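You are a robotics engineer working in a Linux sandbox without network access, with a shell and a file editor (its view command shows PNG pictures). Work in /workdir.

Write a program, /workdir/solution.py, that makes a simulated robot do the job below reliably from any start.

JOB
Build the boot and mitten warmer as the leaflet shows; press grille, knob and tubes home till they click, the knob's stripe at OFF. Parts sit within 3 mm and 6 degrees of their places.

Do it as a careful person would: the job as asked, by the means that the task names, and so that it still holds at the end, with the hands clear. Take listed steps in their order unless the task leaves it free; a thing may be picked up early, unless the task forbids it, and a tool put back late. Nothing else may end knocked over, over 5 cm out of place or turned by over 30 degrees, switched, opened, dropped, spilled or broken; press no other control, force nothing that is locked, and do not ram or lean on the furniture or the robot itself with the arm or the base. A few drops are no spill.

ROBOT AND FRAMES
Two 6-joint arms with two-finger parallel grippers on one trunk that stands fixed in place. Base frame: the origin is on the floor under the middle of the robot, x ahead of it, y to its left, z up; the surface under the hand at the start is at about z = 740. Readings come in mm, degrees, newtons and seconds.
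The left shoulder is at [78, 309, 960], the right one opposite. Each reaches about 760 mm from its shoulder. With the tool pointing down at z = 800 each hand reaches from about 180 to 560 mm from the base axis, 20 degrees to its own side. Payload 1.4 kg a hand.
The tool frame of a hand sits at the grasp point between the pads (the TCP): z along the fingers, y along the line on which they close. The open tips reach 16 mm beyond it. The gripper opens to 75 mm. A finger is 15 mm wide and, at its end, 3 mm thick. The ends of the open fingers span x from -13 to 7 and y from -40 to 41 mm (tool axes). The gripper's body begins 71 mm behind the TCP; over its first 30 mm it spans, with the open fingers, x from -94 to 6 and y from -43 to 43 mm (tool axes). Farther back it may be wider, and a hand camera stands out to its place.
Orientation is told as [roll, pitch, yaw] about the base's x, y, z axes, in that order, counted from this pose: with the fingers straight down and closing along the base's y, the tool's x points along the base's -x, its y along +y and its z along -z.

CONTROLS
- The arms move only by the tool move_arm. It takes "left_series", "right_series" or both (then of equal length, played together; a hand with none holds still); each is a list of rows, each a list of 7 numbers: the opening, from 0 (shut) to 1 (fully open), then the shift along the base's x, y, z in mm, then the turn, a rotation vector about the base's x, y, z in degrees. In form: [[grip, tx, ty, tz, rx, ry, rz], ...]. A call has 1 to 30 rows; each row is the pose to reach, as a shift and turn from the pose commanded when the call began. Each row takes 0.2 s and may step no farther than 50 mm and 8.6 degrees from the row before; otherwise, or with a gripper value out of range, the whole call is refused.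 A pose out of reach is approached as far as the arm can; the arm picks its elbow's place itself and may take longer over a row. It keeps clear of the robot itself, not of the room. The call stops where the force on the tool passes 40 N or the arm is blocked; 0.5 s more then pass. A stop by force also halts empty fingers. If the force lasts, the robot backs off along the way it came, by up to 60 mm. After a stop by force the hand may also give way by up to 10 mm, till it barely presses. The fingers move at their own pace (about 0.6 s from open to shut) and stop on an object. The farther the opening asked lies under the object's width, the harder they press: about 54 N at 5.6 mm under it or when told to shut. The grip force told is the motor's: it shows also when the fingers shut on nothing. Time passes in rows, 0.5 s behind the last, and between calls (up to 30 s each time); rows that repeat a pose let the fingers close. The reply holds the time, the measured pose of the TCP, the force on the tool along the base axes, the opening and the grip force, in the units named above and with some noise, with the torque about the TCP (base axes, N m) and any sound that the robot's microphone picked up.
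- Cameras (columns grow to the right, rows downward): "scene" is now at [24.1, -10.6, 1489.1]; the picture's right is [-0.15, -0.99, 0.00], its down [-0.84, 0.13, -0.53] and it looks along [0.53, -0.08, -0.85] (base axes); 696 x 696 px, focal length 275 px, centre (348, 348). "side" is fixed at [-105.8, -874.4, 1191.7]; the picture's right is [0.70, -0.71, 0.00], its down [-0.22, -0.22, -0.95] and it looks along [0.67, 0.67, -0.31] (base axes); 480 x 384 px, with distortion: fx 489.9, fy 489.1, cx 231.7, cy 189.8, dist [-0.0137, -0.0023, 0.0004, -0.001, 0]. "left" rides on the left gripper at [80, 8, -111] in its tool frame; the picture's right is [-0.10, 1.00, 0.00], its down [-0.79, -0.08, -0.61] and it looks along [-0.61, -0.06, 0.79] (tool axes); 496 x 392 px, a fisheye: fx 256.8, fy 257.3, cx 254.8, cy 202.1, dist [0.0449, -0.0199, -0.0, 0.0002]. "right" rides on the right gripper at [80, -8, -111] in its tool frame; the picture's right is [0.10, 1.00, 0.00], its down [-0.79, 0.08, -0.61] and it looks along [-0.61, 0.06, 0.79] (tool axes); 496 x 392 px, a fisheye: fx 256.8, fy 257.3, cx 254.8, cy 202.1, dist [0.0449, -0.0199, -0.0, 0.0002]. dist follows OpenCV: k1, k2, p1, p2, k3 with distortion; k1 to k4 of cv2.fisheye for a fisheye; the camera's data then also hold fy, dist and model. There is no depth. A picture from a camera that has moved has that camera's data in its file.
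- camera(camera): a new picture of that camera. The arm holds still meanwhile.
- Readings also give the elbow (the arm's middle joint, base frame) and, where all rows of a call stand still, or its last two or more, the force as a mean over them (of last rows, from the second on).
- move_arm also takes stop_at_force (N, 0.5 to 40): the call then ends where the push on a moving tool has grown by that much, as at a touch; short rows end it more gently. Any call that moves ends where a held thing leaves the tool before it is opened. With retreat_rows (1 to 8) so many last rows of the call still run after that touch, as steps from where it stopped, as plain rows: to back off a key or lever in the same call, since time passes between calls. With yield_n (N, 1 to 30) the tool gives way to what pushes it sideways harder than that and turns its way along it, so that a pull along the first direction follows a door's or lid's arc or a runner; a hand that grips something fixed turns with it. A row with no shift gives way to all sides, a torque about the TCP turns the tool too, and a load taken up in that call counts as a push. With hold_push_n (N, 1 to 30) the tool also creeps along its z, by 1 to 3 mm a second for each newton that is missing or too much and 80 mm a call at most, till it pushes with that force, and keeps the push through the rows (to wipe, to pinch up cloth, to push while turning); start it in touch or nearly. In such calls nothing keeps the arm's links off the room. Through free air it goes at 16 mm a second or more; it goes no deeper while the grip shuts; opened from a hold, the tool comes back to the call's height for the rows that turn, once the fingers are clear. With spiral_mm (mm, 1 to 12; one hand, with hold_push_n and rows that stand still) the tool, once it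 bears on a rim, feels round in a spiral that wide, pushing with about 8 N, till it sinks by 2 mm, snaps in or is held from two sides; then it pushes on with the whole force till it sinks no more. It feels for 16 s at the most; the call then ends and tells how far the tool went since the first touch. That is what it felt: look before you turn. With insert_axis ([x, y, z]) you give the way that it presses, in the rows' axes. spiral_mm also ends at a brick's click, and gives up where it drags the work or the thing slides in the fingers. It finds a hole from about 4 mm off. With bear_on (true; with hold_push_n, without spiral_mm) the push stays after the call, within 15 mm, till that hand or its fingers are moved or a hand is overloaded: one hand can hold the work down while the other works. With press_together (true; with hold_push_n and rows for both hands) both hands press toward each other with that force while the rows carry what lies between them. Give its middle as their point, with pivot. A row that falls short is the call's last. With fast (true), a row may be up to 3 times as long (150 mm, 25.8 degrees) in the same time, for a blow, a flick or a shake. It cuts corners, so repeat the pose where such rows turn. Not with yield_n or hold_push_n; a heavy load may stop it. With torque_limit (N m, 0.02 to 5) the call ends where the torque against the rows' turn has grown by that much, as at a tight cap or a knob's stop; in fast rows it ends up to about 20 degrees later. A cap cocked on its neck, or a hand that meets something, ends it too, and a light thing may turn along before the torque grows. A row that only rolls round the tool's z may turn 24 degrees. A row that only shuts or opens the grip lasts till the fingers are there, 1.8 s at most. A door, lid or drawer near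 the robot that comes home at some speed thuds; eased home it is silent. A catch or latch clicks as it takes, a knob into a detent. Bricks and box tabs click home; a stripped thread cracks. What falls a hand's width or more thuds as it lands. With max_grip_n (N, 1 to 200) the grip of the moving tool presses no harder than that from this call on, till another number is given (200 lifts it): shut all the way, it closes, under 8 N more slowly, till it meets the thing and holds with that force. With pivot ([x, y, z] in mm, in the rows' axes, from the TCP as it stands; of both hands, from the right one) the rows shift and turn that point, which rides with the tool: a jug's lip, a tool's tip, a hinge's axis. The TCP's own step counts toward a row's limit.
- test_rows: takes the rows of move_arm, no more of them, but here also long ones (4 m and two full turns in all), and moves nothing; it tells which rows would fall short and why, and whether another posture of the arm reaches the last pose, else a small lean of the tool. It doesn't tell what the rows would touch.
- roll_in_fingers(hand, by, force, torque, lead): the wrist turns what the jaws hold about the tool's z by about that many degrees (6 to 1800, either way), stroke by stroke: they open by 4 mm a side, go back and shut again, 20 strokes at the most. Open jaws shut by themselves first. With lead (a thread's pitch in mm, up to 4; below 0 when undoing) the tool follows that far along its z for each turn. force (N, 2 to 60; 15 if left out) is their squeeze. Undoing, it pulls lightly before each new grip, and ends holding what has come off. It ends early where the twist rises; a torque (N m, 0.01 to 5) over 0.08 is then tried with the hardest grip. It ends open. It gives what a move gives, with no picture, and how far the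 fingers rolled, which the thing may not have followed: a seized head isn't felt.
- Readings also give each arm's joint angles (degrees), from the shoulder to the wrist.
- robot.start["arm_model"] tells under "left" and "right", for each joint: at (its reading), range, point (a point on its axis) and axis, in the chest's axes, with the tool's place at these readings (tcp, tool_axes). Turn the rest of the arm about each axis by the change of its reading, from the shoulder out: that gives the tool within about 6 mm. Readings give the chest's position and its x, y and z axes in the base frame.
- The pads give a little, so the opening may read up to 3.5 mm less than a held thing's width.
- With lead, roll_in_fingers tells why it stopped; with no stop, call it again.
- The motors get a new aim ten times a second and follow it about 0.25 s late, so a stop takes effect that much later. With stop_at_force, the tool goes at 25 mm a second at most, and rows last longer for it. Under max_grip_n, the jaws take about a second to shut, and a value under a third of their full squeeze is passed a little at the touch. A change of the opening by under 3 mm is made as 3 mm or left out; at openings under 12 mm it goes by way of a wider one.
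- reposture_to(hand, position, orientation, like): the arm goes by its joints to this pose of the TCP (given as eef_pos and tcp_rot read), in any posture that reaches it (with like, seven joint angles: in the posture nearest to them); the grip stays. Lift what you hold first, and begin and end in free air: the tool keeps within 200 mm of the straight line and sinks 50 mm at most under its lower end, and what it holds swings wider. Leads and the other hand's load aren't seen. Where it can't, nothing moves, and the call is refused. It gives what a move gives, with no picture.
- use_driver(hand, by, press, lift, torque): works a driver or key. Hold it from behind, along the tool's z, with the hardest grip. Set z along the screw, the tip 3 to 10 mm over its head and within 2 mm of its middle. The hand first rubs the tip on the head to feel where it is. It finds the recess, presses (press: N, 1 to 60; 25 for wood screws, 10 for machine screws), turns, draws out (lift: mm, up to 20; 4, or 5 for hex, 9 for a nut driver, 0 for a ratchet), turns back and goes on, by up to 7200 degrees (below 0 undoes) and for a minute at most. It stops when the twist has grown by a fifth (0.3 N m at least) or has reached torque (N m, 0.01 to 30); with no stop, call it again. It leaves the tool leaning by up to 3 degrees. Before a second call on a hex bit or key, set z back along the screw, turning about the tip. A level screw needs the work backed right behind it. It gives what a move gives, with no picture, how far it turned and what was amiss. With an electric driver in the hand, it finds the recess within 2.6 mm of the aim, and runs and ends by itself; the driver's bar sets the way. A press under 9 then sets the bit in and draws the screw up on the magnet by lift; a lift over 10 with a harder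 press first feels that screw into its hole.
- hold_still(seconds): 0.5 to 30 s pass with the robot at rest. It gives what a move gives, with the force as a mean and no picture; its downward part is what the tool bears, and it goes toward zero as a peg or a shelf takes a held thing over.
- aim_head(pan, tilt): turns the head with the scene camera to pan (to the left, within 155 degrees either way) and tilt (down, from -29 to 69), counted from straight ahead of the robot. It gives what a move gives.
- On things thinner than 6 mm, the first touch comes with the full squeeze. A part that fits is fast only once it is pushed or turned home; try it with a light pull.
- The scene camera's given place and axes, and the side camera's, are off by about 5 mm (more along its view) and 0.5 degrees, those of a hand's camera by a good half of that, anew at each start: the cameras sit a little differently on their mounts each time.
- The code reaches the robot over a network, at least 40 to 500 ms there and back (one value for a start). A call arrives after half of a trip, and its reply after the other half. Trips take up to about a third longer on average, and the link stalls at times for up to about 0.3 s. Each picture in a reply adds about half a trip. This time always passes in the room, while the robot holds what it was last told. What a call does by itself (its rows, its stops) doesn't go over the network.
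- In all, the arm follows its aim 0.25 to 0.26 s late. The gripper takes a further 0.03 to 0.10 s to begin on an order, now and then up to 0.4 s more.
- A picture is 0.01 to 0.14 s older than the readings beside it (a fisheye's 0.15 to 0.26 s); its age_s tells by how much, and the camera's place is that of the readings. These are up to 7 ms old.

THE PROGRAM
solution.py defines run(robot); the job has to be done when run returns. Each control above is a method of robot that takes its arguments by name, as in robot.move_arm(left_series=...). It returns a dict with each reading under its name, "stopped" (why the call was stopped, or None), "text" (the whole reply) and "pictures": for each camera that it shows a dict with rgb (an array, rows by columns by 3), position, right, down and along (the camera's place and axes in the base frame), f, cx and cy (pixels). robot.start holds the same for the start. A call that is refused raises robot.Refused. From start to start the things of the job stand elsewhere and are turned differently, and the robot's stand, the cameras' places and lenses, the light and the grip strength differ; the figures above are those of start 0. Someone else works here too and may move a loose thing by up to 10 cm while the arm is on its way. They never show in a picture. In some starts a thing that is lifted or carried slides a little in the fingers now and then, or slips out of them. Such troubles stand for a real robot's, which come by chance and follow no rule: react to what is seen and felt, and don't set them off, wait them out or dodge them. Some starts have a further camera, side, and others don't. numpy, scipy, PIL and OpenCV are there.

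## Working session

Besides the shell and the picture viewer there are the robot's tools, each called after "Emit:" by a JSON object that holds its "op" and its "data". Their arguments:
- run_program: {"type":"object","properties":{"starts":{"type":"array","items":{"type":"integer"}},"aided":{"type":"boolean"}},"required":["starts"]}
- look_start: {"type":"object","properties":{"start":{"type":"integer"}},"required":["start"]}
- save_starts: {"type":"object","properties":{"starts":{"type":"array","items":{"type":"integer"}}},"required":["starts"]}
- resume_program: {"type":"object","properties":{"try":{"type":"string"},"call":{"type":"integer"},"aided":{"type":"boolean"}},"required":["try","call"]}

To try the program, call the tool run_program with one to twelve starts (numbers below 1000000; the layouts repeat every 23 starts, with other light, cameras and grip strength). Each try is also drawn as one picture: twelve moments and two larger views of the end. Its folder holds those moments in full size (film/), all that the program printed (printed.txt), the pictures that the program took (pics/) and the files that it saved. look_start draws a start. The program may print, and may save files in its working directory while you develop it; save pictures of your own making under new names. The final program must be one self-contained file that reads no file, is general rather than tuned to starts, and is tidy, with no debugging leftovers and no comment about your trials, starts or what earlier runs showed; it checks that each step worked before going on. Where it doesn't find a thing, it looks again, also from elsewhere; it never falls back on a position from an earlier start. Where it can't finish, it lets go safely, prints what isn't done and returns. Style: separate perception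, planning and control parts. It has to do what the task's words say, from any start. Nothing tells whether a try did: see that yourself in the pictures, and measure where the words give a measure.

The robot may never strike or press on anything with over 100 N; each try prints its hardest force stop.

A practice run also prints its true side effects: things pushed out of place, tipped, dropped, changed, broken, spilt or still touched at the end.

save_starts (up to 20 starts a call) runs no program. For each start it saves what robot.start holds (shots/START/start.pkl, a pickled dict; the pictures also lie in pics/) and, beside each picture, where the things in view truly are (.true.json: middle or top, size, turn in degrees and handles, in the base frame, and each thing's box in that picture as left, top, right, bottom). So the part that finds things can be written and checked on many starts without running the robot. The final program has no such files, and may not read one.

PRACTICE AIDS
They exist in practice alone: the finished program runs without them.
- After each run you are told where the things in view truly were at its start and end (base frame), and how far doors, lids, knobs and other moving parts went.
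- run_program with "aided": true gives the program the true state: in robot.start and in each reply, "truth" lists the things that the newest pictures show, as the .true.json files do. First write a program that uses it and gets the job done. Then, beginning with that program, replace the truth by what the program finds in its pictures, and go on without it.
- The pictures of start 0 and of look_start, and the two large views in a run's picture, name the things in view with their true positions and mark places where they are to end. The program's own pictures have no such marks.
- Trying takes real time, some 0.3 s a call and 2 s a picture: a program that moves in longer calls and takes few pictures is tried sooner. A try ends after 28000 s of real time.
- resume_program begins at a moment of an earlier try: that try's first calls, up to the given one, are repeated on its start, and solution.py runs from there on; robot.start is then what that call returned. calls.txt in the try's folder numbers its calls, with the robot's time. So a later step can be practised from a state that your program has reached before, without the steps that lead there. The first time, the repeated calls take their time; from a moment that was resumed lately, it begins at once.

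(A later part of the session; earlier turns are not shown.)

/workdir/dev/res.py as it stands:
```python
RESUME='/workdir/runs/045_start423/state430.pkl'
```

```bash
cd /workdir; cat src/g_planning.py
```

```text
# ======================================================================================
# Planning: how to take a part, where to put it down, and the way there
# ======================================================================================

PARKED = np.array([-55, 0, 92, 78, 90, 0]) * DEG
ARM_ROOM = 25.0         # kept around an arm on its way
LOOK_RISE = 30.0        # how far over a part the hand stops to look at it
SEAT_RISE = 12.0        # how far over the rim of its seat a part stops to be looked at


def rising(tool):
    """The way up from a grasp that leads along the pads."""
    closing = tool[..., :3, 1]
    return unit(UP - closing * closing[..., 2:])


def risen(tool, by):
    return shift(by * rising(tool)) @ tool


def hand_gaps(side, tools, openings, solids, growth=0.03):
    """Clearances of the hand, whose parts count as larger the farther back they are."""
    centres, radii = hand_balls(side, openings)
    radii = radii + np.clip(-growth * centres[..., 2], 0, 3)
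    return clearance(apply(tools, centres), radii, solids, 20.0)


class Grasps:
    """The ways in which the hand fits on a kind of part: tool poses in the part's frame.

    Makeshift grasps, with the fingertips or askew, only serve to move it to a better place.
    """

    def __init__(self, kind, makeshift):
        skews = [0, -18, 18, -36, 36]
        if kind in TUBES:
            rows = [grid(np.arange(-90, 91, 6), kind.holds, 0, 0, 0)]
            more = [grid(np.r_[-90:-41:12, 42:91:12], kind.holds[::2], 0, skews, [3, 6])]
        else:
            spins = np.arange(0, 360, 7.5) if kind is KNOB else 0
            tilts = np.arange(-40, 61, 5) if kind is KNOB else np.r_[-40:40:5, 40:91:2.5]
            rows = [grid(tilts, kind.holds, spins, 0, 0)]
            holds = [*kind.holds[-2:], *kind.holds[-1] + np.array([4, 8] * (kind in NOZZLES))]
            more = [grid(tilts[tilts > 30], holds, spins, 0, 5)]
            if kind.slender:        # for a part that has toppled
                more += [grid(np.r_[-150:-29:10, 30:151:10], 0, 0, skews, [2, 5])]
        tilt, hold, spin, skew, short = np.concatenate(rows + more * makeshift, 1)
        poses = (shift(0, 0, hold) @ turn(0, skew * DEG) @ tool_pose(spin * DEG, tilt * DEG)
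                 @ shift(0, 0, -PINCH[2] - short))
        widths = (kind.width + 26 * np.abs(np.sin(skew * DEG))) / np.cos(skew * DEG)
        openings = np.minimum(widths + 12 - short / 2, FULL_OPENING)
        gaps = np.min([hand_gaps(side, poses, openings, kind.solids(np.eye(4)), 0)
                       for side in MIRROR], 0)
        costs = (4 / (gaps.clip(0) + 1)
                 + (0.02 if kind in TUBES else 0.08) * (hold - kind.holds[0]).clip(0)
                 + (short > 0) * (5 + short / 2 + np.abs(skew) / 6)
                 + 1.5 * (hold - kind.holds[-1]).clip(0))
        flips = turn(0, [0, np.pi] if kind in TUBES else [0])
        self.kind, self.poses = kind, (flips[:, None] @ poses[gaps > 2]).reshape(-1, 4, 4)
        self.openings, self.costs, self.sure = (np.tile(values[gaps > 2], len(flips))
                                                for values in (openings, costs, short == 0))


@dataclass(eq=False)
class Stop:
    """A pose at which a part rests, and what it costs to have a hand on it there."""
    pose: np.ndarray
    seat: Seat = None
    risk: float = 0.0               # of the part's toppling, or rolling into something
    costs: np.ndarray = None        # by hand and grasp
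    frames: np.ndarray = None       # the best of the poses that look the same, by hand and grasp
    checked: bool = False           # against the things around it


@dataclass
class Move:
    """One hand takes a part, seen as lying at `start`, to `goal`."""
    part: Thing
    cost: float
    side: str
    grasp: np.ndarray               # the tool's pose in the part's frame
    opening: float                  # the least with which the fingers pass the part
    sure: bool
    start: np.ndarray
    goal: np.ndarray
    seat: Seat


class GraspPlanner:
    RELAY_AREA = np.array([[280, -560], [680, 560]])
    RELAY_COST = 2.5
    HIGH_COST = 14.0

    def __init__(self, world, calibration):
        self.world, self.calibration = world, calibration
        self.grasps = cache(Grasps)
        self.failures = []          # tool poses at which something went wrong

    @staticmethod
    def alike(kind):
        """The turns of a part that leave it looking the same."""
        return turn(2, np.arange(0, 1 if kind is KNOB else 360, 7.5) * DEG)

    # ---- one hand on one part ----

    def obstacles(self, part):
        return [TABLE] + self.world.solids([part])

    def room_for(self, part, poses):
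        """How far a part would be from all other things at some poses."""
        centres, radii = part.shape.balls()
        return clearance(apply(poses, centres), radii, self.world.solids([part]), 70.0)

    def rate(self, side, tools, openings, sure, seat, solids):
        """The cost of having the hand at each of some poses on a part; inf where it cannot.

        With a makeshift grasp the hand may roll farther, and may brush against things.
        With no solids given, only the table is minded, and that roughly.
        """
        costs = np.full(len(tools), np.inf)
        rise = seat.depth + SEAT_RISE if seat else LOOK_RISE
        lean, roll = (np.pi - lean_of(tools)) / DEG, np.abs(tools[:, 2, 1])
        k = np.flatnonzero((lean < 78) & (roll < np.where(sure, 0.52, 0.75)))
        k = k[joint_margin(self.calibration.true_joints(side, tools[k])) > -8]
        q, raised = (self.calibration.joints(side, risen(tools[k], by)) for by in (0, rise))
        margin = np.minimum(joint_margin(q), joint_margin(raised))
        stretch = (48 - np.minimum(q, raised)[:, 2] / DEG).clip(0) / 10
        k, q, margin, stretch = (values[margin > 1] for values in (k, q, margin, stretch))
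        openings, slack = (np.broadcast_to(values, len(tools))[k]
                           for values in (openings, np.where(sure, 0, 3)))
        lowest = apply(tools[k], [(7, 0, 16), (-7, 0, 16), (95, 0, -112)])[..., 2].min(1)
        gaps = np.minimum(lowest - TABLE_HEIGHT - (openings / 2 + 3) * roll[k], 20)
        if solids and len(k):
            gaps = clearance(*self.calibration.link_balls(side, q), solids + TRUNK) - 10
            for height in (seat.recess if seat else 0, rise):
                free = gaps + slack > 1.5
                gaps[free] = np.minimum(gaps[free], hand_gaps(
                    side, risen(tools[k[free]], height), openings[free], solids + BODY_ROOM))
        leaning = ((lean[k] - 10) / 45) ** 2 * (1.0 if seat else 0.3)
        if seat:
            leaning += ((lean[k] - 54).clip(0) / 8) ** 2
        if seat and seat.on:        # seen from straight above, a nozzle hides its tube
            sight = tools[k, 2, :3] @ unit(origin(nominal_camera(side)) - PINCH)
            leaning += 3 * np.exp(-(np.arccos(sight.clip(-1, 1)) / (22 * DEG)) ** 2)
        tightness = np.where(gaps > 1.5, 10 / gaps.clip(1), 10 - 2 * gaps)
        strain = 4 / margin + stretch ** 2 + 4 * roll[k] ** 2
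        costs[k] = np.where(gaps + slack > 1.5, tightness + strain + leaning, np.inf)
        for failure in self.failures if len(k) else ():
            apart = difference(failure, tools[k]) / np.repeat([25, 15 * DEG], 3)
            costs[k] += 4 * np.exp(-0.5 * (apart ** 2).sum(1))
        return costs

    def assess(self, grasps, stop, solids):
        frames = stop.pose @ self.alike(grasps.kind)
        tools = (frames[:, None] @ grasps.poses).reshape(-1, 4, 4)
        openings, sure = np.tile(grasps.openings, len(frames)), np.tile(grasps.sure, len(frames))
        costs = np.array([self.rate(side, tools, openings, sure, stop.seat, solids)
                          for side in MIRROR])
        if solids and not stop.seat:
            k = np.flatnonzero(np.isfinite(costs).any(0))
            eyes = origin(risen(tools[k], LOOK_RISE) @ nominal_camera("left"))
            hidden = np.any([solid.hides(origin(stop.pose), eyes, 0) for solid in solids], 0)
            costs[:, k] += 3 * hidden
        costs = costs.reshape(2, len(frames), -1)
        stop.costs = costs.min(1) + grasps.costs / 2 + stop.risk / 2
        stop.frames, stop.checked = frames[costs.argmin(1)], solids is not None
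        if stop.seat:
            stop.costs[:, ~grasps.sure] = np.inf
        return stop

    def widest_opening(self, side, part, tool, least):
        """An opening that leaves the fingers more room around a part, if its neighbours allow."""
        openings = np.minimum(least + np.array([0, 3, 6, 9]), FULL_OPENING)
        gaps = hand_gaps(side, tool, openings, self.obstacles(part))
        return openings[gaps >= min(gaps[0] - 0.5, 4)].max()

    def place_for(self, side, part, grasp, stops):
        """The best pose for a part, held as it is, at one of some stops; or None."""
        solids, best = self.obstacles(part), (np.inf, None)
        for stop in stops:
            if not stop.seat and self.room_for(part, stop.pose) < 3:
                continue
            frames = stop.pose @ self.alike(part.shape)
            costs = self.rate(side, frames @ grasp, part.shape.width + 9, False, stop.seat, solids)
            option = costs.min() + stop.risk, frames[costs.argmin()]
            best = min(best, option, key=lambda option: option[0])
        return best[1]

    # ---- sequences of moves ----

    def relay_stops(self, part, as_it_leans=False):
        """Free places on the table where a part can be put down and taken anew."""
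        kind = part.shape
        spins = np.arange(0, 360 if kind is KNOB else 1, 45)
        stances = list(kind.standing() @ turn(2, spins * DEG))
        if (kind in TUBES or lean_of(part.pose) > 40 * DEG) and kind.slender:
            stances += list(kind.lying(np.arange(0, 360, 30) * DEG))
        if as_it_leans:
            lowest = apply(part.pose, np.concatenate(kind.hulls))[:, 2].min()
            landed = shift(*-origin(part.pose)[:2], TABLE_HEIGHT - lowest) @ part.pose
            stances = turn(2, np.arange(0, 360, 30) * DEG) @ landed
        return [stop for stance in stances for stop in self.free_stops(part, stance)]

    def free_stops(self, part, stance):
        """Stops, spread over the table, at which a part in some stance is clear of all else."""
        spots = self.world.spots(self.RELAY_AREA, 20, 40)
        poses, (centres, radii) = shift(spots) @ stance, part.shape.balls()
        room = np.minimum(self.room_for(part, poses),
                          (self.world.inset(apply(poses, centres)) - radii).min(1) - 25)
        risks = 40 / room.clip(1) - 0.5 + 12 * (part.shape in TUBES) * stance[2, 2]
        chosen = []
        for k in np.argsort(-room + 0.05 * np.linalg.norm(spots - [400, 0, 0], axis=1)):
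            if room[k] > 15 and all(np.linalg.norm(spots[k] - spots[j]) > 85 for j in chosen):
                chosen.append(k)
        return [Stop(poses[k], risk=risks[k]) for k in chosen[:14]]

    def seat_stops(self, grasps, seats, solids):
        """Stops at some seats; one that would hamper the filling of another costs more."""
        def ease(stop):
            costs = np.sort(stop.costs.min(0)[grasps.sure].clip(0, 20))
            return costs[:len(costs) // 2].mean()

        stops = [self.assess(grasps, Stop(self.world.goal(seat), seat), solids) for seat in seats]
        harms = [sum(ease(self.assess(grasps, Stop(other.pose, other.seat),
                                      solids + grasps.kind.solids(stop.pose))) - ease(other)
                     for other in stops if other is not stop) for stop in stops]
        for stop, harm in zip(stops, harms):
            stop.costs += 1.5 * (harm - min(harms))
        return stops

    def cheapest_chain(self, first, relays, ends):
        """The cheapest list of stops from the first to an end, over three relays at most."""
        best, chains = (np.inf, None), [(0.0, [first])]
        for _ in range(4 if relays else 1):
            taking = np.array([cost + chain[-1].costs.ravel() for cost, chain in chains])
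            costs, sources, longer = taking.min(0), taking.argmin(0), []
            for stop in ends + relays:
                totals = costs + stop.costs.ravel()
                longer.append((totals.min(), chains[sources[totals.argmin()]][1] + [stop]))
            best = min([best] + longer[:len(ends)], key=lambda option: option[0])
            chains = [(cost + self.RELAY_COST, chain) for cost, chain in longer[len(ends):]]
        return best

    def chain_move(self, part, seats, grasps):
        """The first move of the best way into one of some seats, or, with none, to a free place."""
        solids = self.obstacles(part)
        first = self.assess(grasps, Stop(part.pose), solids)
        if not np.isfinite(first.costs).any():
            return None
        ends = self.seat_stops(grasps, seats, solids)
        cost, chain = self.cheapest_chain(first, [], ends)
        least = first.costs.min() + min((end.costs.min() for end in ends), default=0)
        if cost > least + self.RELAY_COST + 3:
            places = [self.assess(grasps, stop, None) for stop in self.relay_stops(part)
                      if seats or np.linalg.norm(origin(stop.pose) - origin(part.pose)) > 100]
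            relays, ends = (places, ends) if seats else ([], places)
            while True:
                cost, chain = self.cheapest_chain(first, relays, ends)
                unchecked = [stop for stop in chain or () if not stop.checked]
                if not unchecked:
                    break
                self.assess(grasps, unchecked[0], solids)
        return chain and self.move_between(part, cost, grasps, first, chain[1])

    @staticmethod
    def move_between(part, cost, grasps, first, second):
        hand, k = np.unravel_index((first.costs + second.costs).argmin(), first.costs.shape)
        return Move(part, cost, list(MIRROR)[hand], grasps.poses[k], grasps.openings[k],
                    grasps.sure[k], first.frames[hand, k], second.frames[hand, k], second.seat)

    def next_move(self, parts, seats):
        """The best first move that gets one of some parts nearer to a seat; or None."""
        moves = []
        for makeshift in (False, True):
            if all(move.cost > self.HIGH_COST for move in moves):
                grasps = self.grasps(parts[0].shape, makeshift)
                moves += filter(None, (self.chain_move(part, seats, grasps) for part in parts))
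        return min(moves, key=lambda move: move.cost, default=None)

    def clearing_move(self, part):
        """A move that takes the nearest loose neighbour, if it can be had, away from a part."""
        centres, radii = part.shape.balls()

        def gap(other):
            return clearance(apply(part.pose, centres), radii, other.solids(), 99.0)

        others = [other for other in self.world.loose()
                  if other is not part and other.pose is not None and gap(other) < 70]
        moves = (self.next_move([other], []) for other in sorted(others, key=gap))
        return next(filter(None, moves), None)

    def drawing_stroke(self, side, part):
        """A stroke with which a finger, laid flat on a far part, draws it nearer; or None.

        It is told as the tool's first and last pose, and the part's last.  A squat part is drawn
        along by its far rim; one that lies rolls under the finger, and goes half as far as that.
        """
        kind, axis = part.shape, part.pose[:3, 2]
        rolls, slides = abs(axis[2]) < 0.1, axis[2] > 0.9 and not kind.slender
        outwards = (origin(part.pose) - shoulder(side)) * [1, 1, 0]
        away = (outwards - (outwards @ axis) * axis) * [1, 1, 0]
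        if np.linalg.norm(outwards) < 660 or np.linalg.norm(away) < 400 or not (rolls or slides):
            return None
        length, dip, skew, roll = grid(np.arange(14, 45, 5), np.arange(6, 31, 6),
                                       np.arange(-40, 41, 10), [-90, 90])
        if rolls:
            tips = turn(1, dip * DEG) @ shift(length, 0, kind.radius + 3)
        else:
            tips = shift(kind.width / 2, 0, kind.length / 2) @ turn(1, dip * DEG) @ shift(7, 0, 3)
        starts = (shift(origin(part.pose)) @ turn(2, np.arctan2(away[1], away[0]) + skew * DEG)
                  @ tips @ tool_pose(0, FINGER_LEVEL) @ turn(2, roll * DEG) @ shift(0, 0, -16))
        gains = (length - 6) * np.cos(skew * DEG)
        ways = -gains[:, None] * unit(away)
        ends, arrivals = shift(ways * (1 + rolls)) @ starts, shift(ways) @ part.pose
        tools = np.array([shift(0, 0, LOOK_RISE) @ starts, starts, ends])
        q, solids = self.calibration.joints(side, tools), self.obstacles(part)
        gaps = np.min([*hand_gaps(side, tools, 0, solids), self.room_for(part, arrivals),
                       *clearance(*self.calibration.link_balls(side, q), solids)], 0)
        margins = joint_margin(q).min(0)
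        merits = gains + dip * (-0.3 if rolls else 0.3) - 60 / gaps.clip(1) - 15 / margins.clip(1)
        k = np.flatnonzero((gaps > 5) & (margins > 1))
        return np.array([starts, ends, arrivals])[:, k[merits[k].argmax()]] if len(k) else None

    def righting_move(self, part):
        """A grasp on a part in its seat, with which to press or turn it; None if there is none."""
        grasps, goal = self.grasps(part.shape, False), self.world.goal(part.seat)
        first, second = (self.assess(grasps, Stop(pose, part.seat), self.obstacles(part))
                         for pose in (spun_like(goal, part.pose), goal))
        cost = (first.costs + second.costs).min()
        return self.move_between(part, cost, grasps, first, second) if np.isfinite(cost) else None


class PathPlanner:
    def __init__(self, world, calibration):
        self.world, self.calibration = world, calibration
        self.random = np.random.default_rng(0)

    # ---- ways through the air ----

    def arm_gaps(self, side, q, opening, load):
        """Clearances of a whole arm in several postures; the load is a part and its grasp."""
        centres, radii = hand_balls(side, opening)
        solids = [TABLE] + TRUNK + self.world.solids([load[0]] if load else [])
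        if load:
            inner, sizes = load[0].shape.balls()
            centres, radii = np.r_[centres, apply(inverse(load[1]), inner)], np.r_[radii, sizes]
        hand = apply(self.calibration.tool(side, q), centres)
        return np.minimum(clearance(hand, radii, solids + BODY_ROOM, 70.0),
                          clearance(*self.calibration.link_balls(side, q), solids, 70.0))

    @staticmethod
    def travel_of(q0, q1):
        """Roughly how far, in mm, the hand gets between postures."""
        return np.linalg.norm((q1 - q0) * [550, 450, 400, 280, 220, 130], axis=-1)

    def postures_along(self, q0, q1):
        return np.linspace(q0, q1, int(self.travel_of(q0, q1) / 10) + 2)

    def escape(self, side, q, opening, load):
        """Postures along the straight way that best takes the hand from a tight place."""
        tool = self.calibration.tool(side, q)
        back = -tool[:3, 2]
        ways = unit([rising(tool), rising(tool) + back, back, back * [1, 1, 0.2], UP])
        lengths = np.arange(0, 121, 8)
        postures = self.calibration.joints(side, shift(ways[:, None] * lengths[:, None]) @ tool)
        gaps, margins = self.arm_gaps(side, postures, opening, load), joint_margin(postures)
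        fine = margins > min(margins[0, 0] - 0.1, 1)
        fine &= gaps > np.maximum.accumulate(gaps, 1) - 1.5
        merits = np.where(np.logical_and.accumulate(fine, 1),
                          np.minimum(gaps, ARM_ROOM) - 0.05 * lengths, -np.inf)
        way, last = np.unravel_index(merits.argmax(), merits.shape)
        return [q] + list(postures[way, 1:last + 1])

    def route(self, side, start, goal, opening, load=None):
        """Postures along a free way between two, and the clearance at each; or None."""
        out, back = (self.escape(side, q, opening, load) for q in (start, goal))
        ends = np.array([out[-1], back[-1]])
        end_gaps = self.arm_gaps(side, ends, opening, load)

        def is_free(room, q0, q1):
            q = self.postures_along(q0, q1)
            needed = (end_gaps - 1.5 + 0.12 * self.travel_of(q[:, None], ends)).min(1)
            return (self.arm_gaps(side, q, opening, load) > np.minimum(needed, room)).all()

        for room in ARM_ROOM / np.array([1, 2, 4]):
            direct = is_free(room, *ends)
            corners = list(ends) if direct else self.explore(*ends, partial(is_free, room))
            if corners:
                corners = out[:-1] + corners + back[-2::-1]
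                q = np.concatenate(list(map(self.postures_along, corners, corners[1:])))
                return q, self.arm_gaps(side, q, opening, load)
        return None

    def explore(self, start, goal, is_free):
        """Grows random trees from both postures until they meet; returns the way's corners."""
        trees = [[[start]], [[goal]]]
        for attempt in range(300):
            mine, other = trees[attempt % 2], trees[1 - attempt % 2]
            aim = mine[0][0] + self.random.uniform(0, 0.6) * (other[0][0] - mine[0][0])
            aim = aim + self.random.normal([0, -22, 3, 10, 0, 0], [15, 15, 18, 18, 15, 20]) * DEG
            aim = np.clip(aim, JOINT_LOW + 5 * DEG, JOINT_HIGH - 5 * DEG)
            branch = min(mine, key=lambda way: self.travel_of(way[-1], aim))
            share = min(1, self.random.uniform(40, 250) / self.travel_of(branch[-1], aim))
            new = branch[-1] + share * (aim - branch[-1])
            if is_free(branch[-1], new):
                mine.append(branch + [new])
                meeting = min(other, key=lambda way: self.travel_of(way[-1], new))
                if is_free(new, meeting[-1]):
                    way = mine[-1] + meeting[::-1]
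                    return self.shortened(way[::-1] if attempt % 2 else way, is_free)
        return None

    @staticmethod
    def shortened(way, is_free):
        corners, k = [way[0]], 0
        while k < len(way) - 1:
            k = next(j for j in range(len(way) - 1, k, -1) if j == k + 1 or is_free(way[k], way[j]))
            corners.append(way[k])
        return corners

    # ---- places to look from ----

    def viewpoints(self, side, target, distances, room, off_axis=14):
        """Free postures from which the hand's camera has a point in the open half of its view."""
        heading, tilt, roll, distance = grid(np.arange(-140, 141, 20), np.arange(-38, 63, 11),
                                             [-25, 0, 25], distances)
        sight = nominal_camera(side) @ turn(0, off_axis * DEG) @ shift(0, 0, distance)
        tools = turn(2, heading * DEG) @ turn(0, roll * DEG) @ tool_pose(0, tilt * DEG)
        tools = shift(target - origin(tools @ sight)) @ tools
        q = self.calibration.joints(side, tools)
        q = q[joint_margin(q) > 5]
        return q[self.arm_gaps(side, q, FULL_OPENING, None) > room] if len(q) else q

    def viewpoint(self, side, thing, near, unlike=()):
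        """A posture, near a given one, with a clear and steep view of a thing; or None.

        It keeps away from the postures in `unlike`, and the hand stays over all loose parts.
        """
        target = origin(thing.pose)
        q = self.viewpoints(side, target, (220, 260, 310, 370), 45)
        q = q[origin(self.calibration.tool(side, q))[:, 2] > TABLE_HEIGHT + 110] if len(q) else q
        if not len(q):
            return None
        eyes = origin(self.calibration.hand_camera(side, q, 0))
        costs = (0.5 * self.travel_of(q, near) + 400 * (1 - unit(eyes - target)[:, 2])
                 + np.linalg.norm(eyes - target, axis=1))
        for other in unlike:
            costs += 400 * np.exp(-(self.travel_of(q, other) / 150) ** 2)
        points = np.concatenate([solid.corners()[::3] for solid in thing.solids()])
        solids = self.world.solids([thing])
        best = np.argsort(costs)[:40]
        hidden = [np.any([solid.hides(eye, points, -1) for solid in solids], 0).mean()
                  for eye in eyes[best]]
        return q[best[(costs[best] + 500 * np.array(hidden)).argmin()]]

    def side_view(self, side, tube, near, unlike):
        """A posture with a close view of both ends of a tube from the side; or None."""
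        target = origin(tube.pose)
        q = np.concatenate([self.viewpoints(side, target, (135, 150, 165, 180, 200, 230), 16, angle)
                            for angle in (14, 27)])
        if not len(q):
            return None
        cameras = self.calibration.hand_camera(side, q, 0)
        way = origin(cameras) - target
        reach = tube.shape.length / 2 + 6
        ends = apply(inverse(cameras) @ tube.pose, [-reach * UP, reach * UP])
        off_middle = np.abs(np.arctan2(ends[..., 1], ends[..., 2]) / DEG + 20.5).max(1)
        costs = (np.linalg.norm(way, axis=1) + 100 * (1 - unit(way)[:, 2])
                 + 100 * np.abs(unit(way) @ tube.pose[:3, 2]) + 0.05 * self.travel_of(q, near)
                 + 40 * (off_middle - 18).clip(0))
        for other in unlike:
            costs += 100 * np.exp(-(self.travel_of(q, other) / 100) ** 2)
        return q[costs.argmin()]
```

```bash
cd /workdir; echo "RESUME='/workdir/runs/048_start610/state452.pkl'" > dev/res.py; cat build.py; python build.py dev/res.py; grep -n "RESUME" solution.py; sed -n 448,456p runs/048_start610/calls.txt
```

```text
import glob,sys
src=''.join(open(f).read() for f in sorted(glob.glob('/workdir/src/[a-z]_*.py')))
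open('/workdir/dev/core.py','w').write(src)
if len(sys.argv)>1:
    extra='' if sys.argv[1]=='final' else ''.join(open(f).read() for f in ['/workdir/dev/harness.py']+sys.argv[1:])
    open('/workdir/solution.py','w').write(src+extra)
3028:RESUME=None;STOP_AFTER=None;OVERLAYS=True
3175:    if RESUME:
3176:        load(B,RESUME);SPY.n=int(RESUME.split('state')[-1][:-4])
3181:RESUME='/workdir/runs/048_start610/state452.pkl'
448 887.4 s move_arm
449 887.6 s camera
450 890.1 s move_arm
451 891.3 s hold_still
452 891.4 s camera
453 894.4 s move_arm
454 894.5 s camera
455 896.8 s move_arm
456 897.9 s hold_still
```

Emit:
{"op": "resume_program", "data": {"try": "048_start610", "call": 452, "aided": true}}

```text
start 610: the program ran to its end; ended at 990 s after 53 calls; force stops 0; side effects: none; picture: runs/050_start610/film.png
truly, at the start (base frame, mm): blower base middle [574.0, -66.0, 773.0], turned -47.0 degrees; fan impeller middle [453.0, 174.0, 753.0], turned -171.0 degrees; charcoal cartridge middle [365.0, 35.0, 760.0], turned -74.0 degrees; charcoal cartridge middle [353.0, -459.0, 760.0], turned -45.0 degrees; boot nozzle middle [357.0, -347.0, 774.0], turned 122.0 degrees; mitten nozzle middle [596.0, -570.0, 779.0], turned 8.0 degrees; mitten nozzle middle [430.0, -309.0, 779.0], turned -44.0 degrees; boot nozzle middle [437.0, -398.0, 774.0], turned 63.0 degrees; long air tube middle [658.0, 535.0, 756.0], turned 66.0 degrees; short air tube middle [693.0, 219.0, 756.0], turned 157.0 degrees; short air tube middle [520.0, 218.0, 756.0], turned 2.0 degrees; long air tube middle [685.0, 306.0, 762.0], turned -111.0 degrees; fan grille middle [426.0, 262.0, 750.0], turned 108.0 degrees; timer knob middle [361.0, -554.0, 749.0], turned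 -68.0 degrees; nozzle rack middle [550.0, -370.0, 749.0], turned -90.0 degrees; tube board middle [592.0, 270.0, 753.0], turned -101.0 degrees
truly, at the end (base frame, mm): blower base middle [574.0, -66.0, 773.0], turned -47.0 degrees; fan impeller middle [484.0, -19.0, 788.0], turned 21.0 degrees; charcoal cartridge middle [573.0, -116.0, 795.0], turned -68.0 degrees; charcoal cartridge middle [535.0, -75.0, 795.0], turned -139.0 degrees; boot nozzle middle [527.0, 41.0, 927.0], turned -99.0 degrees; mitten nozzle middle [627.0, -68.0, 886.0], turned 90.0 degrees; mitten nozzle middle [576.0, -13.0, 886.0], turned 72.0 degrees; boot nozzle middle [677.0, -123.0, 927.0], turned -60.0 degrees; long air tube middle [677.0, -122.0, 843.0], turned -115.0 degrees; short air tube middle [627.0, -68.0, 820.0], turned -159.0 degrees; short air tube middle [577.0, -13.0, 820.0], turned 5.0 degrees; long air tube middle [527.0, 41.0, 843.0], turned 1.0 degrees; fan grille middle [485.0, -19.0, 799.0], turned -75.0 degrees; timer knob middle [620.0, -167.0, 805.0], turned -48.0 degrees
[505 990s] UNDONE [] real 107s cpu 15s pics 13
```

```bash
cd /workdir; cat runs/050_start610/log.txt | cut -c1-200; awk -v a=428 -v b=434 '{n=substr($0,2,4)+0; if(n>=a&&n<=b)print}' runs/048_start611/log.txt | cut -c1-200; echo "RESUME='/workdir/runs/048_start611/state433.pkl'" > dev/res.py; python build.py dev/res.py
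```

```text
[452   891] supply ======== boot nozzle (real 0s, 0 pics)
[452   891]  survey 
[454   894]   look: scene base True sup 1.00 vis 0.63 moved 0.9mm 0.2d surprise 0.4 
[454   894]  survey: lost: [] 
[454   894]  next_move: boot nozzle right cost 14.5 sure False from [ 352. -389.  764.] lean 1 roll -0 to [ 420. -160.  763.] lean 0 hold 0 open 56 cpu 5s
[457   902]  look: right base True sup 0.88 vis 0.35 moved 1.7mm 0.5d surprise 2.2 
[457   902]  measure: boot nozzle True sup 0.76 vis 1.00 moved 4.1mm 4.9d [ 351.  -389.4  763. ] lean 87 ERR [ 1.9 -0.8 -0. ] tilt est 87 true 90 
[457   902]  next_move: boot nozzle right cost 14.5 sure False from [ 351. -389.  763.] lean 7 roll -0 to [ 420. -160.  763.] lean 10 hold 0 open 56 cpu 5s
[461   912]  look: right base True sup 0.85 vis 0.29 moved 0.8mm 0.2d surprise 1.1 
[461   912]  measure: boot nozzle True sup 0.51 vis 1.00 moved 4.0mm 4.6d [ 350.7 -389.4  765.2] lean 86 ERR [ 1.5 -0.8  2.2] tilt est 86 true 90 
[463   917]  grip: width 44.1 at [ 1.1  0.  10.2] ax 79.8 -0.0 
[466   920]  look: right base True sup 0.88 vis 0.31 moved 1.7mm 0.2d surprise 1.3 
[466   920]  measure_held: sup 0.82 vis 0.72 moved 0.7mm 0.8d at [ 0.9 -0.2  9.6] ax 80.2 -0.7 ERR [ 1.6 -0.1  2.4] tilt est 86 true 90 
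[467   920]  look: scene base True sup 1.00 vis 0.62 moved 0.9mm 0.2d surprise 0.6 
[467   920]  put_down 
[470   927]   look: right base True sup 0.92 vis 0.30 moved 1.8mm 0.2d surprise 1.8 
[470   927]   measure_held: sup 0.81 vis 0.73 moved 0.3mm 1.0d at [ 1.  -0.1  9.9] ax 80.7 -0.5 ERR [ 0.6 -1.8  2. ] tilt est 90 true 94 
[475   936]   let_go:  
[475   936] supply ======== boot nozzle (real 51s, 6 pics)
[475   936]  survey 
[477   941]   look: scene base True sup 1.00 vis 0.63 moved 0.8mm 0.2d surprise 0.5 
[477   941]  survey: lost: [] 
[477   941]  next_move: boot nozzle right cost 3.7 sure True from [ 422. -160.  763.] lean 38 roll -0 to (111.0, 38.0) lean 52 hold -0 open 57 
[480   945]  look: right base True sup 0.94 vis 0.42 moved 1.0mm 0.1d surprise 1.4 
[480   945]  measure: boot nozzle True sup 0.53 vis 1.00 moved 4.7mm 3.3d [ 419.7 -157.   762.9] lean 89 ERR [ 1.3 -0.4 -0.1] tilt est 89 true 90 
[480   945]  next_move: boot nozzle right cost 3.7 sure True from [ 420. -157.  763.] lean 36 roll -0 to (111.0, 38.0) lean 52 hold -0 open 57 
[484   950]  look: right base True sup 0.95 vis 0.37 moved 1.1mm 0.1d surprise 1.5 
[484   950]  measure: boot nozzle True sup 0.54 vis 1.00 moved 4.5mm 1.7d [ 419.8 -157.   762.7] lean 89 ERR [ 1.4 -0.3 -0.3] tilt est 89 true 90 
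[487   958]  grip: width 44.5 at [ 0.2 -0.   7.7] ax -52.5 -0.0 
[490   961]  look: right base True sup 0.92 vis 0.40 moved 0.7mm 0.2d surprise 2.0 
[490   961]  measure_held: sup 0.94 vis 0.62 moved 0.1mm 0.1d at [0.1 0.1 7.7] ax -52.5 -0.1 ERR [ 1.1 -0.5 -0.9] tilt est 89 true 90 
[490   961]  fit 
[494   969]   look: right base False  
[494   969]   measure_held: sup 0.78 vis 0.62 moved 0.5mm 0.1d at [-0.1  0.   8.1] ax -52.5 -0.1 ERR [ 1.6 -0.  -0.9] tilt est 1 true 2 
[494   969]   measure_seated: long tube True sup 0.82 vis 0.64 moved 1.8mm 0.6d lean 0.6 ERR [ 0.7 -1.  -0.3] tilt est 1 true 0 
[496   975]   steer: aim [0. 0.] F 0.0 h -4.5 circ 0 -> [ 1.  -0.9 -0.7] w 44.5 
[497   978]   steer: aim [ 1.  -0.9] F 0.0 h -12.5 circ 0 -> [  2.    1.2 -11.7] w 44.5 
[497   978]   mount: seek: True 
[499   980]   let_go:  
[501   981]   look: right base False  
[501   981]   measure_seated: boot nozzle True sup 0.83 vis 0.76 moved 1.4mm 0.3d lean 0.6 ERR [ 0.1 -0.7  0.5] tilt est 1 true 0 
[501   981] inspect 
[504   986]  look: right base True sup 0.98 vis 0.60 moved 0.4mm 0.2d surprise 0.6 
[504   986]  measure_seated: impeller None sup 0.00 vis 0.00 moved 0.0mm 0.0d lean 0.0 ERR [ 0.3 -0.7 -0. ] tilt est 0 true 0 
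[504   986]  measure_seated: grille True sup 1.00 vis 0.81 moved 0.3mm 0.1d lean 0.0 ERR [-0.7 -0.7  0.5] tilt est 0 true 0 
[504   986]  measure_seated: knob True sup 0.97 vis 1.00 moved 0.2mm 0.1d lean 0.0 ERR [0.7 1.  0.5] tilt est 0 true 0 yaw err 0.0 
[504   986]  measure_seated: cartridge True sup 1.00 vis 0.39 moved 0.7mm 0.1d lean 0.0 ERR [0.7 0.5 0. ] tilt est 0 true 0 
[504   986]  measure_seated: cartridge True sup 1.00 vis 0.38 moved 1.0mm 0.2d lean 0.0 ERR [ 0.5  0.4 -0. ] tilt est 0 true 0 
[504   986]  measure_seated: short tube True sup 0.84 vis 0.21 moved 0.3mm 0.3d lean 0.3 ERR [-0.7  0.2  0. ] tilt est 0 true 0 
[504   986]  measure_seated: short tube None sup 0.91 vis 0.19 moved 0.2mm 0.1d lean 0.7 ERR [-0.3 -0.1 -0.1] tilt est 1 true 0 
[504   986]  measure_seated: mitten nozzle True sup 0.93 vis 0.79 moved 0.6mm 0.1d lean 0.7 ERR [-1.  -0.6  0.9] tilt est 1 true 0 
[504   986]  measure_seated: mitten nozzle True sup 0.96 vis 0.78 moved 0.3mm 0.1d lean 0.3 ERR [ 0.5 -0.8  1.2] tilt est 0 true 0 
[504   986]  measure_seated: long tube None sup 0.89 vis 0.11 moved 0.4mm 0.1d lean 0.6 ERR [ 0.7 -1.  -0.3] tilt est 1 true 0 
[504   986]  measure_seated: long tube None sup 1.00 vis 0.08 moved 0.3mm 0.0d lean 0.6 ERR [-1.1 -0.6 -0.6] tilt est 1 true 0 
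[504   986]  measure_seated: boot nozzle None sup 0.00 vis 0.00 moved 0.0mm 0.0d lean 0.6 ERR [ 0.1 -0.7  0.5] tilt est 1 true 0 
[504   986]  measure_seated: boot nozzle None sup 0.00 vis 0.00 moved 0.0mm 0.0d lean 0.6 ERR [-1.2 -1.5  0.2] tilt est 1 true 0 
[504   986] clear_hands 
[505   990] UNDONE [] real 107s cpu 15s pics 13
[428   868]   look: right base True sup 0.91 vis 0.43 moved 0.2mm 0.2d surprise 0.5 
[428   868]   measure_seated: boot nozzle True sup 0.72 vis 0.73 moved 1.0mm 0.2d lean 0.3 ERR [-0.1 -0.7  0.2] tilt est 0 true 0 
[428   868] supply ======== boot nozzle (real 1011s, 104 pics)
[428   868]  survey 
[430   873]   look: scene base True sup 1.00 vis 0.65 moved 0.7mm 0.1d surprise 0.3 
[430   873]  survey: lost: [] 
[430   873]  next_move: boot nozzle right cost 2.9 sure True from [ 576. -407.  775.] lean 41 roll 0 to (-111.0, 38.0) lean 40 hold -0 open 57 
[433   880]  look: right base False  
[433   880]  is_there: boot nozzle False [ 576.2 -407.3  774.5] lean 1 ERR [-79.6  30.1  11.5] tilt est 1 true 90 
[433   880]  find: boot nozzle [ 653.7 -437.3  762.9] lean 90 ERR [-2.2 -0.  -0.1] tilt est 90 true 90 
[433   880]  measure: boot nozzle True sup 0.68 vis 1.00 moved 8.1mm 13.0d [ 654.1 -438.1  764.4] lean 94 ERR [-1.7 -0.8  1.4] tilt est 86 true 90 
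[433   880]  next_move: None 
[433   880]  drawing_stroke: None 
[433   880] Setback: the boot nozzle cannot be reached.
[433   880] clear_hands 
[433   880] supply ======== boot nozzle (real 1023s, 106 pics)
[433   880]  survey 
```

Emit:
{"op": "resume_program", "data": {"try": "048_start611", "call": 433, "aided": true}}

```text
start 611: the program ran to its end; ended at 1013 s after 59 calls; force stops 0; side effects: none; picture: runs/051_start611/film.png
truly, at the start (base frame, mm): blower base middle [460.0, -50.0, 773.0], turned -90.0 degrees; fan impeller middle [397.0, 420.0, 753.0], turned 11.0 degrees; charcoal cartridge middle [347.0, -238.0, 760.0], turned 119.0 degrees; charcoal cartridge middle [321.0, -72.0, 760.0], turned 156.0 degrees; boot nozzle middle [580.0, -406.0, 774.0], turned 174.0 degrees; mitten nozzle middle [563.0, -482.0, 779.0], turned 136.0 degrees; mitten nozzle middle [357.0, -303.0, 779.0], turned 105.0 degrees; boot nozzle middle [520.0, -295.0, 774.0], turned 33.0 degrees; long air tube middle [582.0, 364.0, 756.0], turned -159.0 degrees; short air tube middle [592.0, 238.0, 756.0], turned 126.0 degrees; short air tube middle [576.0, 105.0, 756.0], turned -22.0 degrees; long air tube middle [512.0, 275.0, 768.0], turned 84.0 degrees; fan grille middle [411.0, 289.0, 750.0], turned 27.0 degrees; timer knob middle [336.0, -403.0, 749.0], turned -166.0 degrees; tube board middle [500.0, 270.0, 753.0], turned -90.0 degrees; nozzle rack middle [472.0, -409.0, 749.0], turned -88.0 degrees
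truly, at the end (base frame, mm): blower base middle [460.0, -50.0, 773.0], turned -90.0 degrees; fan impeller middle [426.0, 45.0, 788.0], turned -50.0 degrees; charcoal cartridge middle [426.0, -86.0, 795.0], turned 0.0 degrees; charcoal cartridge middle [425.0, -30.0, 795.0], turned -46.0 degrees; boot nozzle middle [498.0, 62.0, 927.0], turned -113.0 degrees; mitten nozzle middle [498.0, -13.0, 886.0], turned -172.0 degrees; mitten nozzle middle [498.0, -87.0, 886.0], turned -173.0 degrees; boot nozzle middle [498.0, -161.0, 927.0], turned 85.0 degrees; long air tube middle [498.0, -161.0, 843.0], turned 67.0 degrees; short air tube middle [498.0, -87.0, 820.0], turned 109.0 degrees; short air tube middle [498.0, -13.0, 820.0], turned -54.0 degrees; long air tube middle [498.0, 61.0, 843.0], turned 0.0 degrees; fan grille middle [426.0, 45.0, 799.0], turned -108.0 degrees; timer knob middle [426.0, -155.0, 805.0], turned -89.0 degrees; nozzle rack middle [472.0, -409.0, 749.0], turned -88.0 degrees
[492 1013s] UNDONE [] real 174s cpu 17s pics 14
```

```bash
cd /workdir; python build.py final; cat src/a_geometry.py src/b_robot.py
```

```text
"""Builds the boot and mitten warmer with a two-armed robot.

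Parts of this file: geometry, the models of robot and kit, calibration, perception,
planning, control, and the job itself.  Lengths are in mm, angles in radians unless a
name says degrees, and a pose is a 4 x 4 matrix.
"""
import itertools
import re
from contextlib import suppress
from dataclasses import dataclass
from functools import cache, cached_property, partial

import cv2
import numpy as np
from scipy.spatial.transform import Rotation

# ======================================================================================
# Geometry
# ======================================================================================

UP = np.array([0.0, 0.0, 1.0])
DEG = np.pi / 180


def unit(v):
    v = np.asarray(v, float)
    return v / (np.linalg.norm(v, axis=-1, keepdims=True) + 1e-12)


def turn(axis, angle):
    """Poses that turn about coordinate axis 0, 1 or 2; the angle may be an array."""
    angle = np.asarray(angle, float)
    i, j = (axis + 1) % 3, (axis + 2) % 3
    T = np.zeros(angle.shape + (4, 4))
    T[..., axis, axis] = T[..., 3, 3] = 1
    T[..., i, i] = T[..., j, j] = np.cos(angle)
    T[..., j, i] = np.sin(angle)
    T[..., i, j] = -np.sin(angle)
    return T


def shift(x, y=None, z=None):
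    """Poses that shift by a vector, or by three (arrays of) coordinates."""
    v = np.asarray(x, float) if y is None else np.stack(np.broadcast_arrays(x, y, z), -1)
    T = np.zeros(v.shape[:-1] + (4, 4)) + np.eye(4)
    T[..., :3, 3] = v
    return T


def twist(x):
    """Poses from six numbers: a shift and a rotation vector."""
    x = np.asarray(x, float)
    T = shift(x[..., :3])
    turns = Rotation.from_rotvec(x[..., 3:].reshape(-1, 3)).as_matrix()
    T[..., :3, :3] = turns.reshape(x.shape[:-1] + (3, 3))
    return T


def untwist(T):
    turns = Rotation.from_matrix(T[..., :3, :3].reshape(-1, 3, 3)).as_rotvec()
    return np.concatenate([T[..., :3, 3], turns.reshape(T.shape[:-2] + (3,))], -1)


def inverse(T):
    out = np.zeros_like(T)
    out[..., :3, :3] = np.swapaxes(T[..., :3, :3], -1, -2)
    out[..., :3, 3] = -(out[..., :3, :3] @ T[..., :3, 3:])[..., 0]
    out[..., 3, 3] = 1
    return out


def apply(T, points):
    """Points (..., M, 3) moved by poses (..., 4, 4)."""
    return np.asarray(points, float) @ np.swapaxes(T[..., :3, :3], -1, -2) + T[..., None, :3, 3]


def origin(T):
    return T[..., :3, 3]


def heading_of(T):
    return np.arctan2(T[..., 1, 0], T[..., 0, 0])


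def lean_of(T):
    """The angle between a pose's z axis and the vertical."""
    return np.arccos(np.clip(T[..., 2, 2], -1, 1))


def wrap(angle):
    return (angle + np.pi) % (2 * np.pi) - np.pi


def difference(A, B):
    """The shift and the turn, both in the outer axes, that lead from pose A to pose B."""
    d = untwist(B @ inverse(A))
    d[..., :3] = origin(B) - origin(A)
    return d


def within(A, B, mm, degrees):
    """Whether two poses differ by less than some shift and turn along each axis."""
    return (np.abs(difference(A, B)) < np.repeat([mm, degrees * DEG], 3)).all()


def displaced(T, d):
    """Pose T shifted and turned about its own origin, in the outer axes."""
    out = twist(d) @ T
    out[..., :3, 3] = origin(T) + np.asarray(d)[..., :3]
    return out


def between(A, B, shares):
    return displaced(A, np.asarray(shares, float)[:, None] * difference(A, B))


def aligned(T, axis):
    """Pose T turned by the least about its origin so that its z points along an axis."""
    swing = np.cross(T[:3, 2], unit(axis))
    angle = np.arctan2(np.linalg.norm(swing), T[:3, 2] @ unit(axis))
    about = unit(swing) if np.linalg.norm(swing) > 1e-6 else T[:3, 0]
    return displaced(T, np.r_[0, 0, 0, about * angle])


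def spun_like(T, model):
    """Pose T turned about its own z until it differs least from another pose."""
    return shift(origin(T) - origin(model)) @ aligned(model, T[:3, 2])


def variances(mm, degrees):
    """The covariance of a pose from deviations of its shift and turn (one or three each)."""
    return np.diag(np.r_[np.ones(3) * mm, np.ones(3) * DEG * degrees] ** 2)


def carried_over(covariance, frame, point):
    """A covariance given about a frame's origin and in its axes, about a point in outer axes."""
    lever = np.cross(np.eye(3), point - origin(frame)).T
    A = np.block([[np.eye(3), lever], [np.zeros((3, 3)), np.eye(3)]])
    A = A @ np.kron(np.eye(2), frame[:3, :3])
    return A @ covariance @ A.T


def grid(*values):
    """All combinations of the values, as one flat array for each argument."""
    return [g.ravel() for g in np.meshgrid(*values, indexing="ij")]


def spokes(count):
    """Unit vectors, evenly spaced round the z axis."""
    return turn(2, np.arange(count) * 2 * np.pi / count)[:, :3, 0]


@dataclass
class Solid:
    """A box (three half sizes) or a cylinder along z (radius and half length)."""
    pose: np.ndarray
    half: tuple

    def distance(self, points):
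        local = np.abs((points - origin(self.pose)) @ self.pose[:3, :3])
        if len(self.half) == 2:
            local = np.stack([np.hypot(local[..., 0], local[..., 1]), local[..., 2]], -1)
        beyond = local - self.half
        return np.linalg.norm(np.maximum(beyond, 0), axis=-1) + np.minimum(beyond.max(-1), 0)

    def hides(self, eye, points, margin):
        """Which points the solid, grown by a margin, hides from an eye."""
        start = (eye - origin(self.pose)) @ self.pose[:3, :3]
        way = (points - eye) @ self.pose[:3, :3] + 1e-9
        half = np.array(self.half) + margin
        flat = slice(0, 3) if len(half) == 3 else slice(2, 3)
        limit = half if len(half) == 3 else half[1]
        middle, span = -start[flat] / way[:, flat], limit / np.abs(way[:, flat])
        enters, leaves = (middle - span).max(1), (middle + span).min(1)
        if len(half) == 2:
            square = (way[:, :2] ** 2).sum(1)
            middle = -(way[:, :2] @ start[:2]) / square
            depth = middle ** 2 - (start[:2] @ start[:2] - half[0] ** 2) / square
            span = np.sign(depth) * np.sqrt(np.abs(depth))
            enters, leaves = np.maximum(enters, middle - span), np.minimum(leaves, middle + span)
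        return np.maximum(enters, 0) < np.minimum(leaves, 1)

    def corners(self):
        """Points whose hull is the solid."""
        if len(self.half) == 2:
            local = np.concatenate([self.half[0] * spokes(20) + self.half[1] * end * UP
                                    for end in (-1, 1)])
        else:
            local = np.stack(grid([-1, 1], [-1, 1], [-1, 1]), -1) * self.half
        return apply(self.pose, local)

    @cached_property
    def bounds(self):
        corners = self.corners()
        return corners.min(0), corners.max(0)


def clearance(centres, radii, solids, enough=30.0):
    """The least gap between each set of balls (..., M, 3) and the solids, up to `enough`."""
    radii = np.broadcast_to(radii, centres.shape[:-1]).ravel()
    points = centres.reshape(-1, 3)
    gaps = np.full(len(points), enough)
    lowest = points[:, 2] - radii - enough
    for solid in solids:
        low, high = solid.bounds
        near = np.flatnonzero(lowest < high[2])
        for k in (0, 1):
            reach = radii[near] + enough + (high[k] - low[k]) / 2
            near = near[np.abs(points[near, k] - (high[k] + low[k]) / 2) < reach]
        if len(near):
            gaps[near] = np.minimum(gaps[near], solid.distance(points[near]) - radii[near])
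    return gaps.reshape(centres.shape[:-1]).min(-1)


# ======================================================================================
# Model of the robot
# ======================================================================================

MIRROR = {"left": -1.0, "right": 1.0}
OTHER = {"left": "right", "right": "left"}
JOINT_LOW = np.array([-100, -60, 26, -88, 2, -118]) * DEG
JOINT_HIGH = np.array([110, 118, 175, 88, 178, 118]) * DEG
STIFFNESS = np.array([80, 80, 80, 10, 10, 10]) * 1000.0      # N mm per radian
FLEX = np.array([6, 7, 6, 5, 4, 4]) / 100       # of the links, as a share of the motors' give
SHOULDER_OFFSET, UPPER_ARM, WRIST_LINK = 20.0, 264.0, 74.0
FOREARM = np.array([-60.0, 0.0, 245.0])
WRIST_TO_TOOL = np.array([44.0, 0.0, 166.3])
LINK_MASSES = ((1.3, (0, 0, 132)), (1.0, (-30, 0, 122)), (0.45, (0, 0, 37)), (0.37, (0, 0, 0)),
               (0.73, (15, 0, 82)))                          # kg, and where it is centred
FULL_OPENING = 75.0
POINTING_DOWN = turn(1, np.pi)
PINCH = np.array([0.0, 0.0, 8.0])           # the spot of the pads that is set on a part
FINGER_LEVEL = 80 * DEG                     # the lean at which a finger's outer face is level
TRUNK = [Solid(shift(0, 0, 1200), (60, 330)), Solid(shift(50, 0, 875), (120, 425, 22))]
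BODY_ROOM = [Solid(shift(50, 0, 800), (140, 425, 100)),     # what the hand is not let into
             *(Solid(shift(60, y, 950), (80, 60)) for y in (-300, 300))]


def shoulder(side):
    return np.array([60.0, -300.0 * MIRROR[side], 960.0])


def within_reach(spots):
    """Which of some spots on the table a hand may possibly get at."""
    return np.any([np.linalg.norm((spots - shoulder(side))[:, :2], axis=1) < 810
                   for side in MIRROR], 0)


def link_frames(side, q):
    """The frames of the six joints and of the tool, for joint angles (..., 6)."""
    s = MIRROR[side]
    frames = [shift(shoulder(side)) @ turn(2, s * q[..., 0])]
    for j, link in ((1, [SHOULDER_OFFSET, 0, 0]), (2, [0, 0, UPPER_ARM]), (3, FOREARM)):
        frames.append(frames[-1] @ shift(link) @ turn(1, q[..., j]))
    frames.append(frames[-1] @ shift(0, 0, WRIST_LINK) @ turn(0, s * (q[..., 4] - np.pi / 2)))
    frames.append(frames[-1] @ turn(2, s * q[..., 5]))
    frames.append(frames[-1] @ shift(WRIST_TO_TOOL))
    return frames


def forward(side, q):
    return link_frames(side, q)[-1]


def solve_joints(side, T):
    """Joint angles for tool poses; out of reach, the elbow's lies under its limit."""
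    s = MIRROR[side]
    wrist = origin(T) - T[..., :3, :3] @ WRIST_TO_TOOL - shoulder(side)
    azimuth = np.arctan2(wrist[..., 1], wrist[..., 0])
    M = turn(2, -azimuth) @ T
    pitch = np.arctan2(M[..., 0, 2], M[..., 2, 2]) % (2 * np.pi)
    u = np.hypot(wrist[..., 0], wrist[..., 1]) - SHOULDER_OFFSET - WRIST_LINK * np.sin(pitch)
    v = wrist[..., 2] - WRIST_LINK * np.cos(pitch)
    fore = np.linalg.norm(FOREARM)
    cosine = (u * u + v * v - UPPER_ARM ** 2 - fore ** 2) / (2 * UPPER_ARM * fore)
    bend = np.arccos(np.clip(cosine, -1, 1))
    lift = np.arctan2(u, v) - np.arctan2(fore * np.sin(bend), UPPER_ARM + fore * np.cos(bend))
    elbow = bend + np.arctan2(-FOREARM[0], FOREARM[2])
    return np.stack([s * azimuth, lift, elbow, pitch - lift - elbow,
                     np.pi / 2 + s * np.arcsin(np.clip(-M[..., 1, 2], -1, 1)),
                     s * np.arctan2(M[..., 1, 0], M[..., 1, 1])], -1)


def joint_margin(q):
    """How many degrees the joints are from their limits; a nearly straight elbow counts less."""
    room = np.minimum(q - JOINT_LOW, JOINT_HIGH - q) / DEG
    room[..., 2] = np.minimum(room[..., 2], ((q[..., 2] - JOINT_LOW[2]) / DEG - 2) / 3)
    return room.min(-1)


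def drawn_in(q, elbow):
    """Postures with the wrist drawn towards the shoulder until the elbow is bent to an angle."""
    return q + np.multiply.outer(np.maximum(elbow - q[..., 2], 0), [0, -0.49, 1, -0.51, 0, 0])


def joint_axes(side, frames):
    s = MIRROR[side]
    return [sign * frames[j][..., :3, axis]
            for j, (axis, sign) in enumerate(((2, s), (1, 1), (1, 1), (1, 1), (0, s), (2, s)))]


def joint_torques(side, q, force, point):
    """The joint torques (N mm) with which the hand exerts a force at a point."""
    frames = link_frames(side, q)
    return np.array([axis @ np.cross(point - origin(frames[j]), force)
                     for j, axis in enumerate(joint_axes(side, frames))])


def gravity_torques(side, q):
    """Roughly the torques (N m) that the arm's own weight puts on its joints."""
    frames = link_frames(side, q)
    axes = joint_axes(side, frames)
    torques, weight, moment = np.zeros(q.shape), 0, 0
    for j, (mass, centre) in reversed(list(enumerate(LINK_MASSES, 1))):
        weight += 9.81 * mass
        moment = moment + 9.81 * mass * apply(frames[j], [centre])[..., 0, :]
        lever = (moment - weight * origin(frames[j])) / 1000
        torques[..., j] = axes[j][..., 1] * lever[..., 0] - axes[j][..., 0] * lever[..., 1]
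    return torques


def tool_pose(heading, tilt):
    """The tool at the origin, its fingers leaning from straight down towards a heading."""
    return turn(2, heading) @ turn(1, -np.asarray(tilt, float)) @ POINTING_DOWN


def finger_thickness(z):
    return np.interp(z, [-50, 16], [25, 3])


def finger_balls():
    """Balls (x, y, z, radius) that fill a finger, y counted outwards from its pad."""
    balls = []
    for z in (14.5, 11, 6, 0, -7, -15, -24, -35, -48, -61):
        r = min(finger_thickness(z) / 2, 12)
        back = np.interp(z, [-58, -36, 8, 16], [-94, -50, -14, -7])
        count = int(np.ceil((7 - back - 2 * r) / max(1.6 * r, 5))) + 1
        balls += [(x, r, z, r) for x in np.linspace(back + r, 7 - r, count)]
    return np.array(balls)


FINGER_BALLS = finger_balls()


def nominal_camera(side):
    """The hand camera's pose in the tool frame as designed."""
    s = -MIRROR[side]
    axes = np.array([[-0.0973 * s, 0.9953, 0], [-0.787, -0.0766 * s, -0.612],
                     [-0.6095, -0.0595 * s, 0.7905]]).T
    T = shift(80, 8 * s, -111.5)
    T[:3, :3] = Rotation.from_matrix(axes).as_matrix()
    return T


def hand_balls(side, opening):
    """Centres, in the tool frame, and radii of balls that fill the hand and its camera.

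    With several openings, there is a set of centres for each.
    """
    fingers = np.r_[FINGER_BALLS, FINGER_BALLS * [1, -1, 1, 1]]
    body = [(x, y, -80, 13) for x in (-83, -57, -31, -5) for y in (-32, -11, 11, 32)]
    body += [(-44, 0, z, 32) for z in (-105, -130, -155)] + [(-84, 0, -100, 20)]
    body += [(x, -8 * MIRROR[side], -119, 9) for x in (-4, 12, 28, 44, 60)]
    camera = apply(nominal_camera(side), np.stack(grid([-6, 6], [-6, 6], [-14, -2]), -1))
    balls = np.r_[fingers, body, np.c_[camera, np.full(8, 7.5)]]
    apart = np.zeros((len(balls), 3))
    apart[:len(fingers), 1] = np.sign(fingers[:, 1]) / 2
    return balls[:, :3] + np.multiply.outer(opening, apart), balls[:, 3]


LINK_BALLS = (
    (1, [(0, 0, z, 42) for z in (90, 150, 210)] + [(0, 0, 264, 58)]),
    (2, [(-55, 0, z, 40) for z in (10, 60, 110, 160, 205)] + [(-60, 0, 245, 45)]),
    (3, [(-62, 0, 74, 40), (-35, 0, 55, 38), (0, 0, 35, 38), (0, 0, 74, 42)]),
)


def link_balls(side, q):
    """Centres and radii of balls that fill the arm between shoulder and hand."""
    frames = link_frames(side, q)
    centres = [apply(frames[j], np.array(balls)[:, :3]) for j, balls in LINK_BALLS]
    radii = np.array([ball[3] for _, balls in LINK_BALLS for ball in balls], float)
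    return np.concatenate(centres, -2), radii
```

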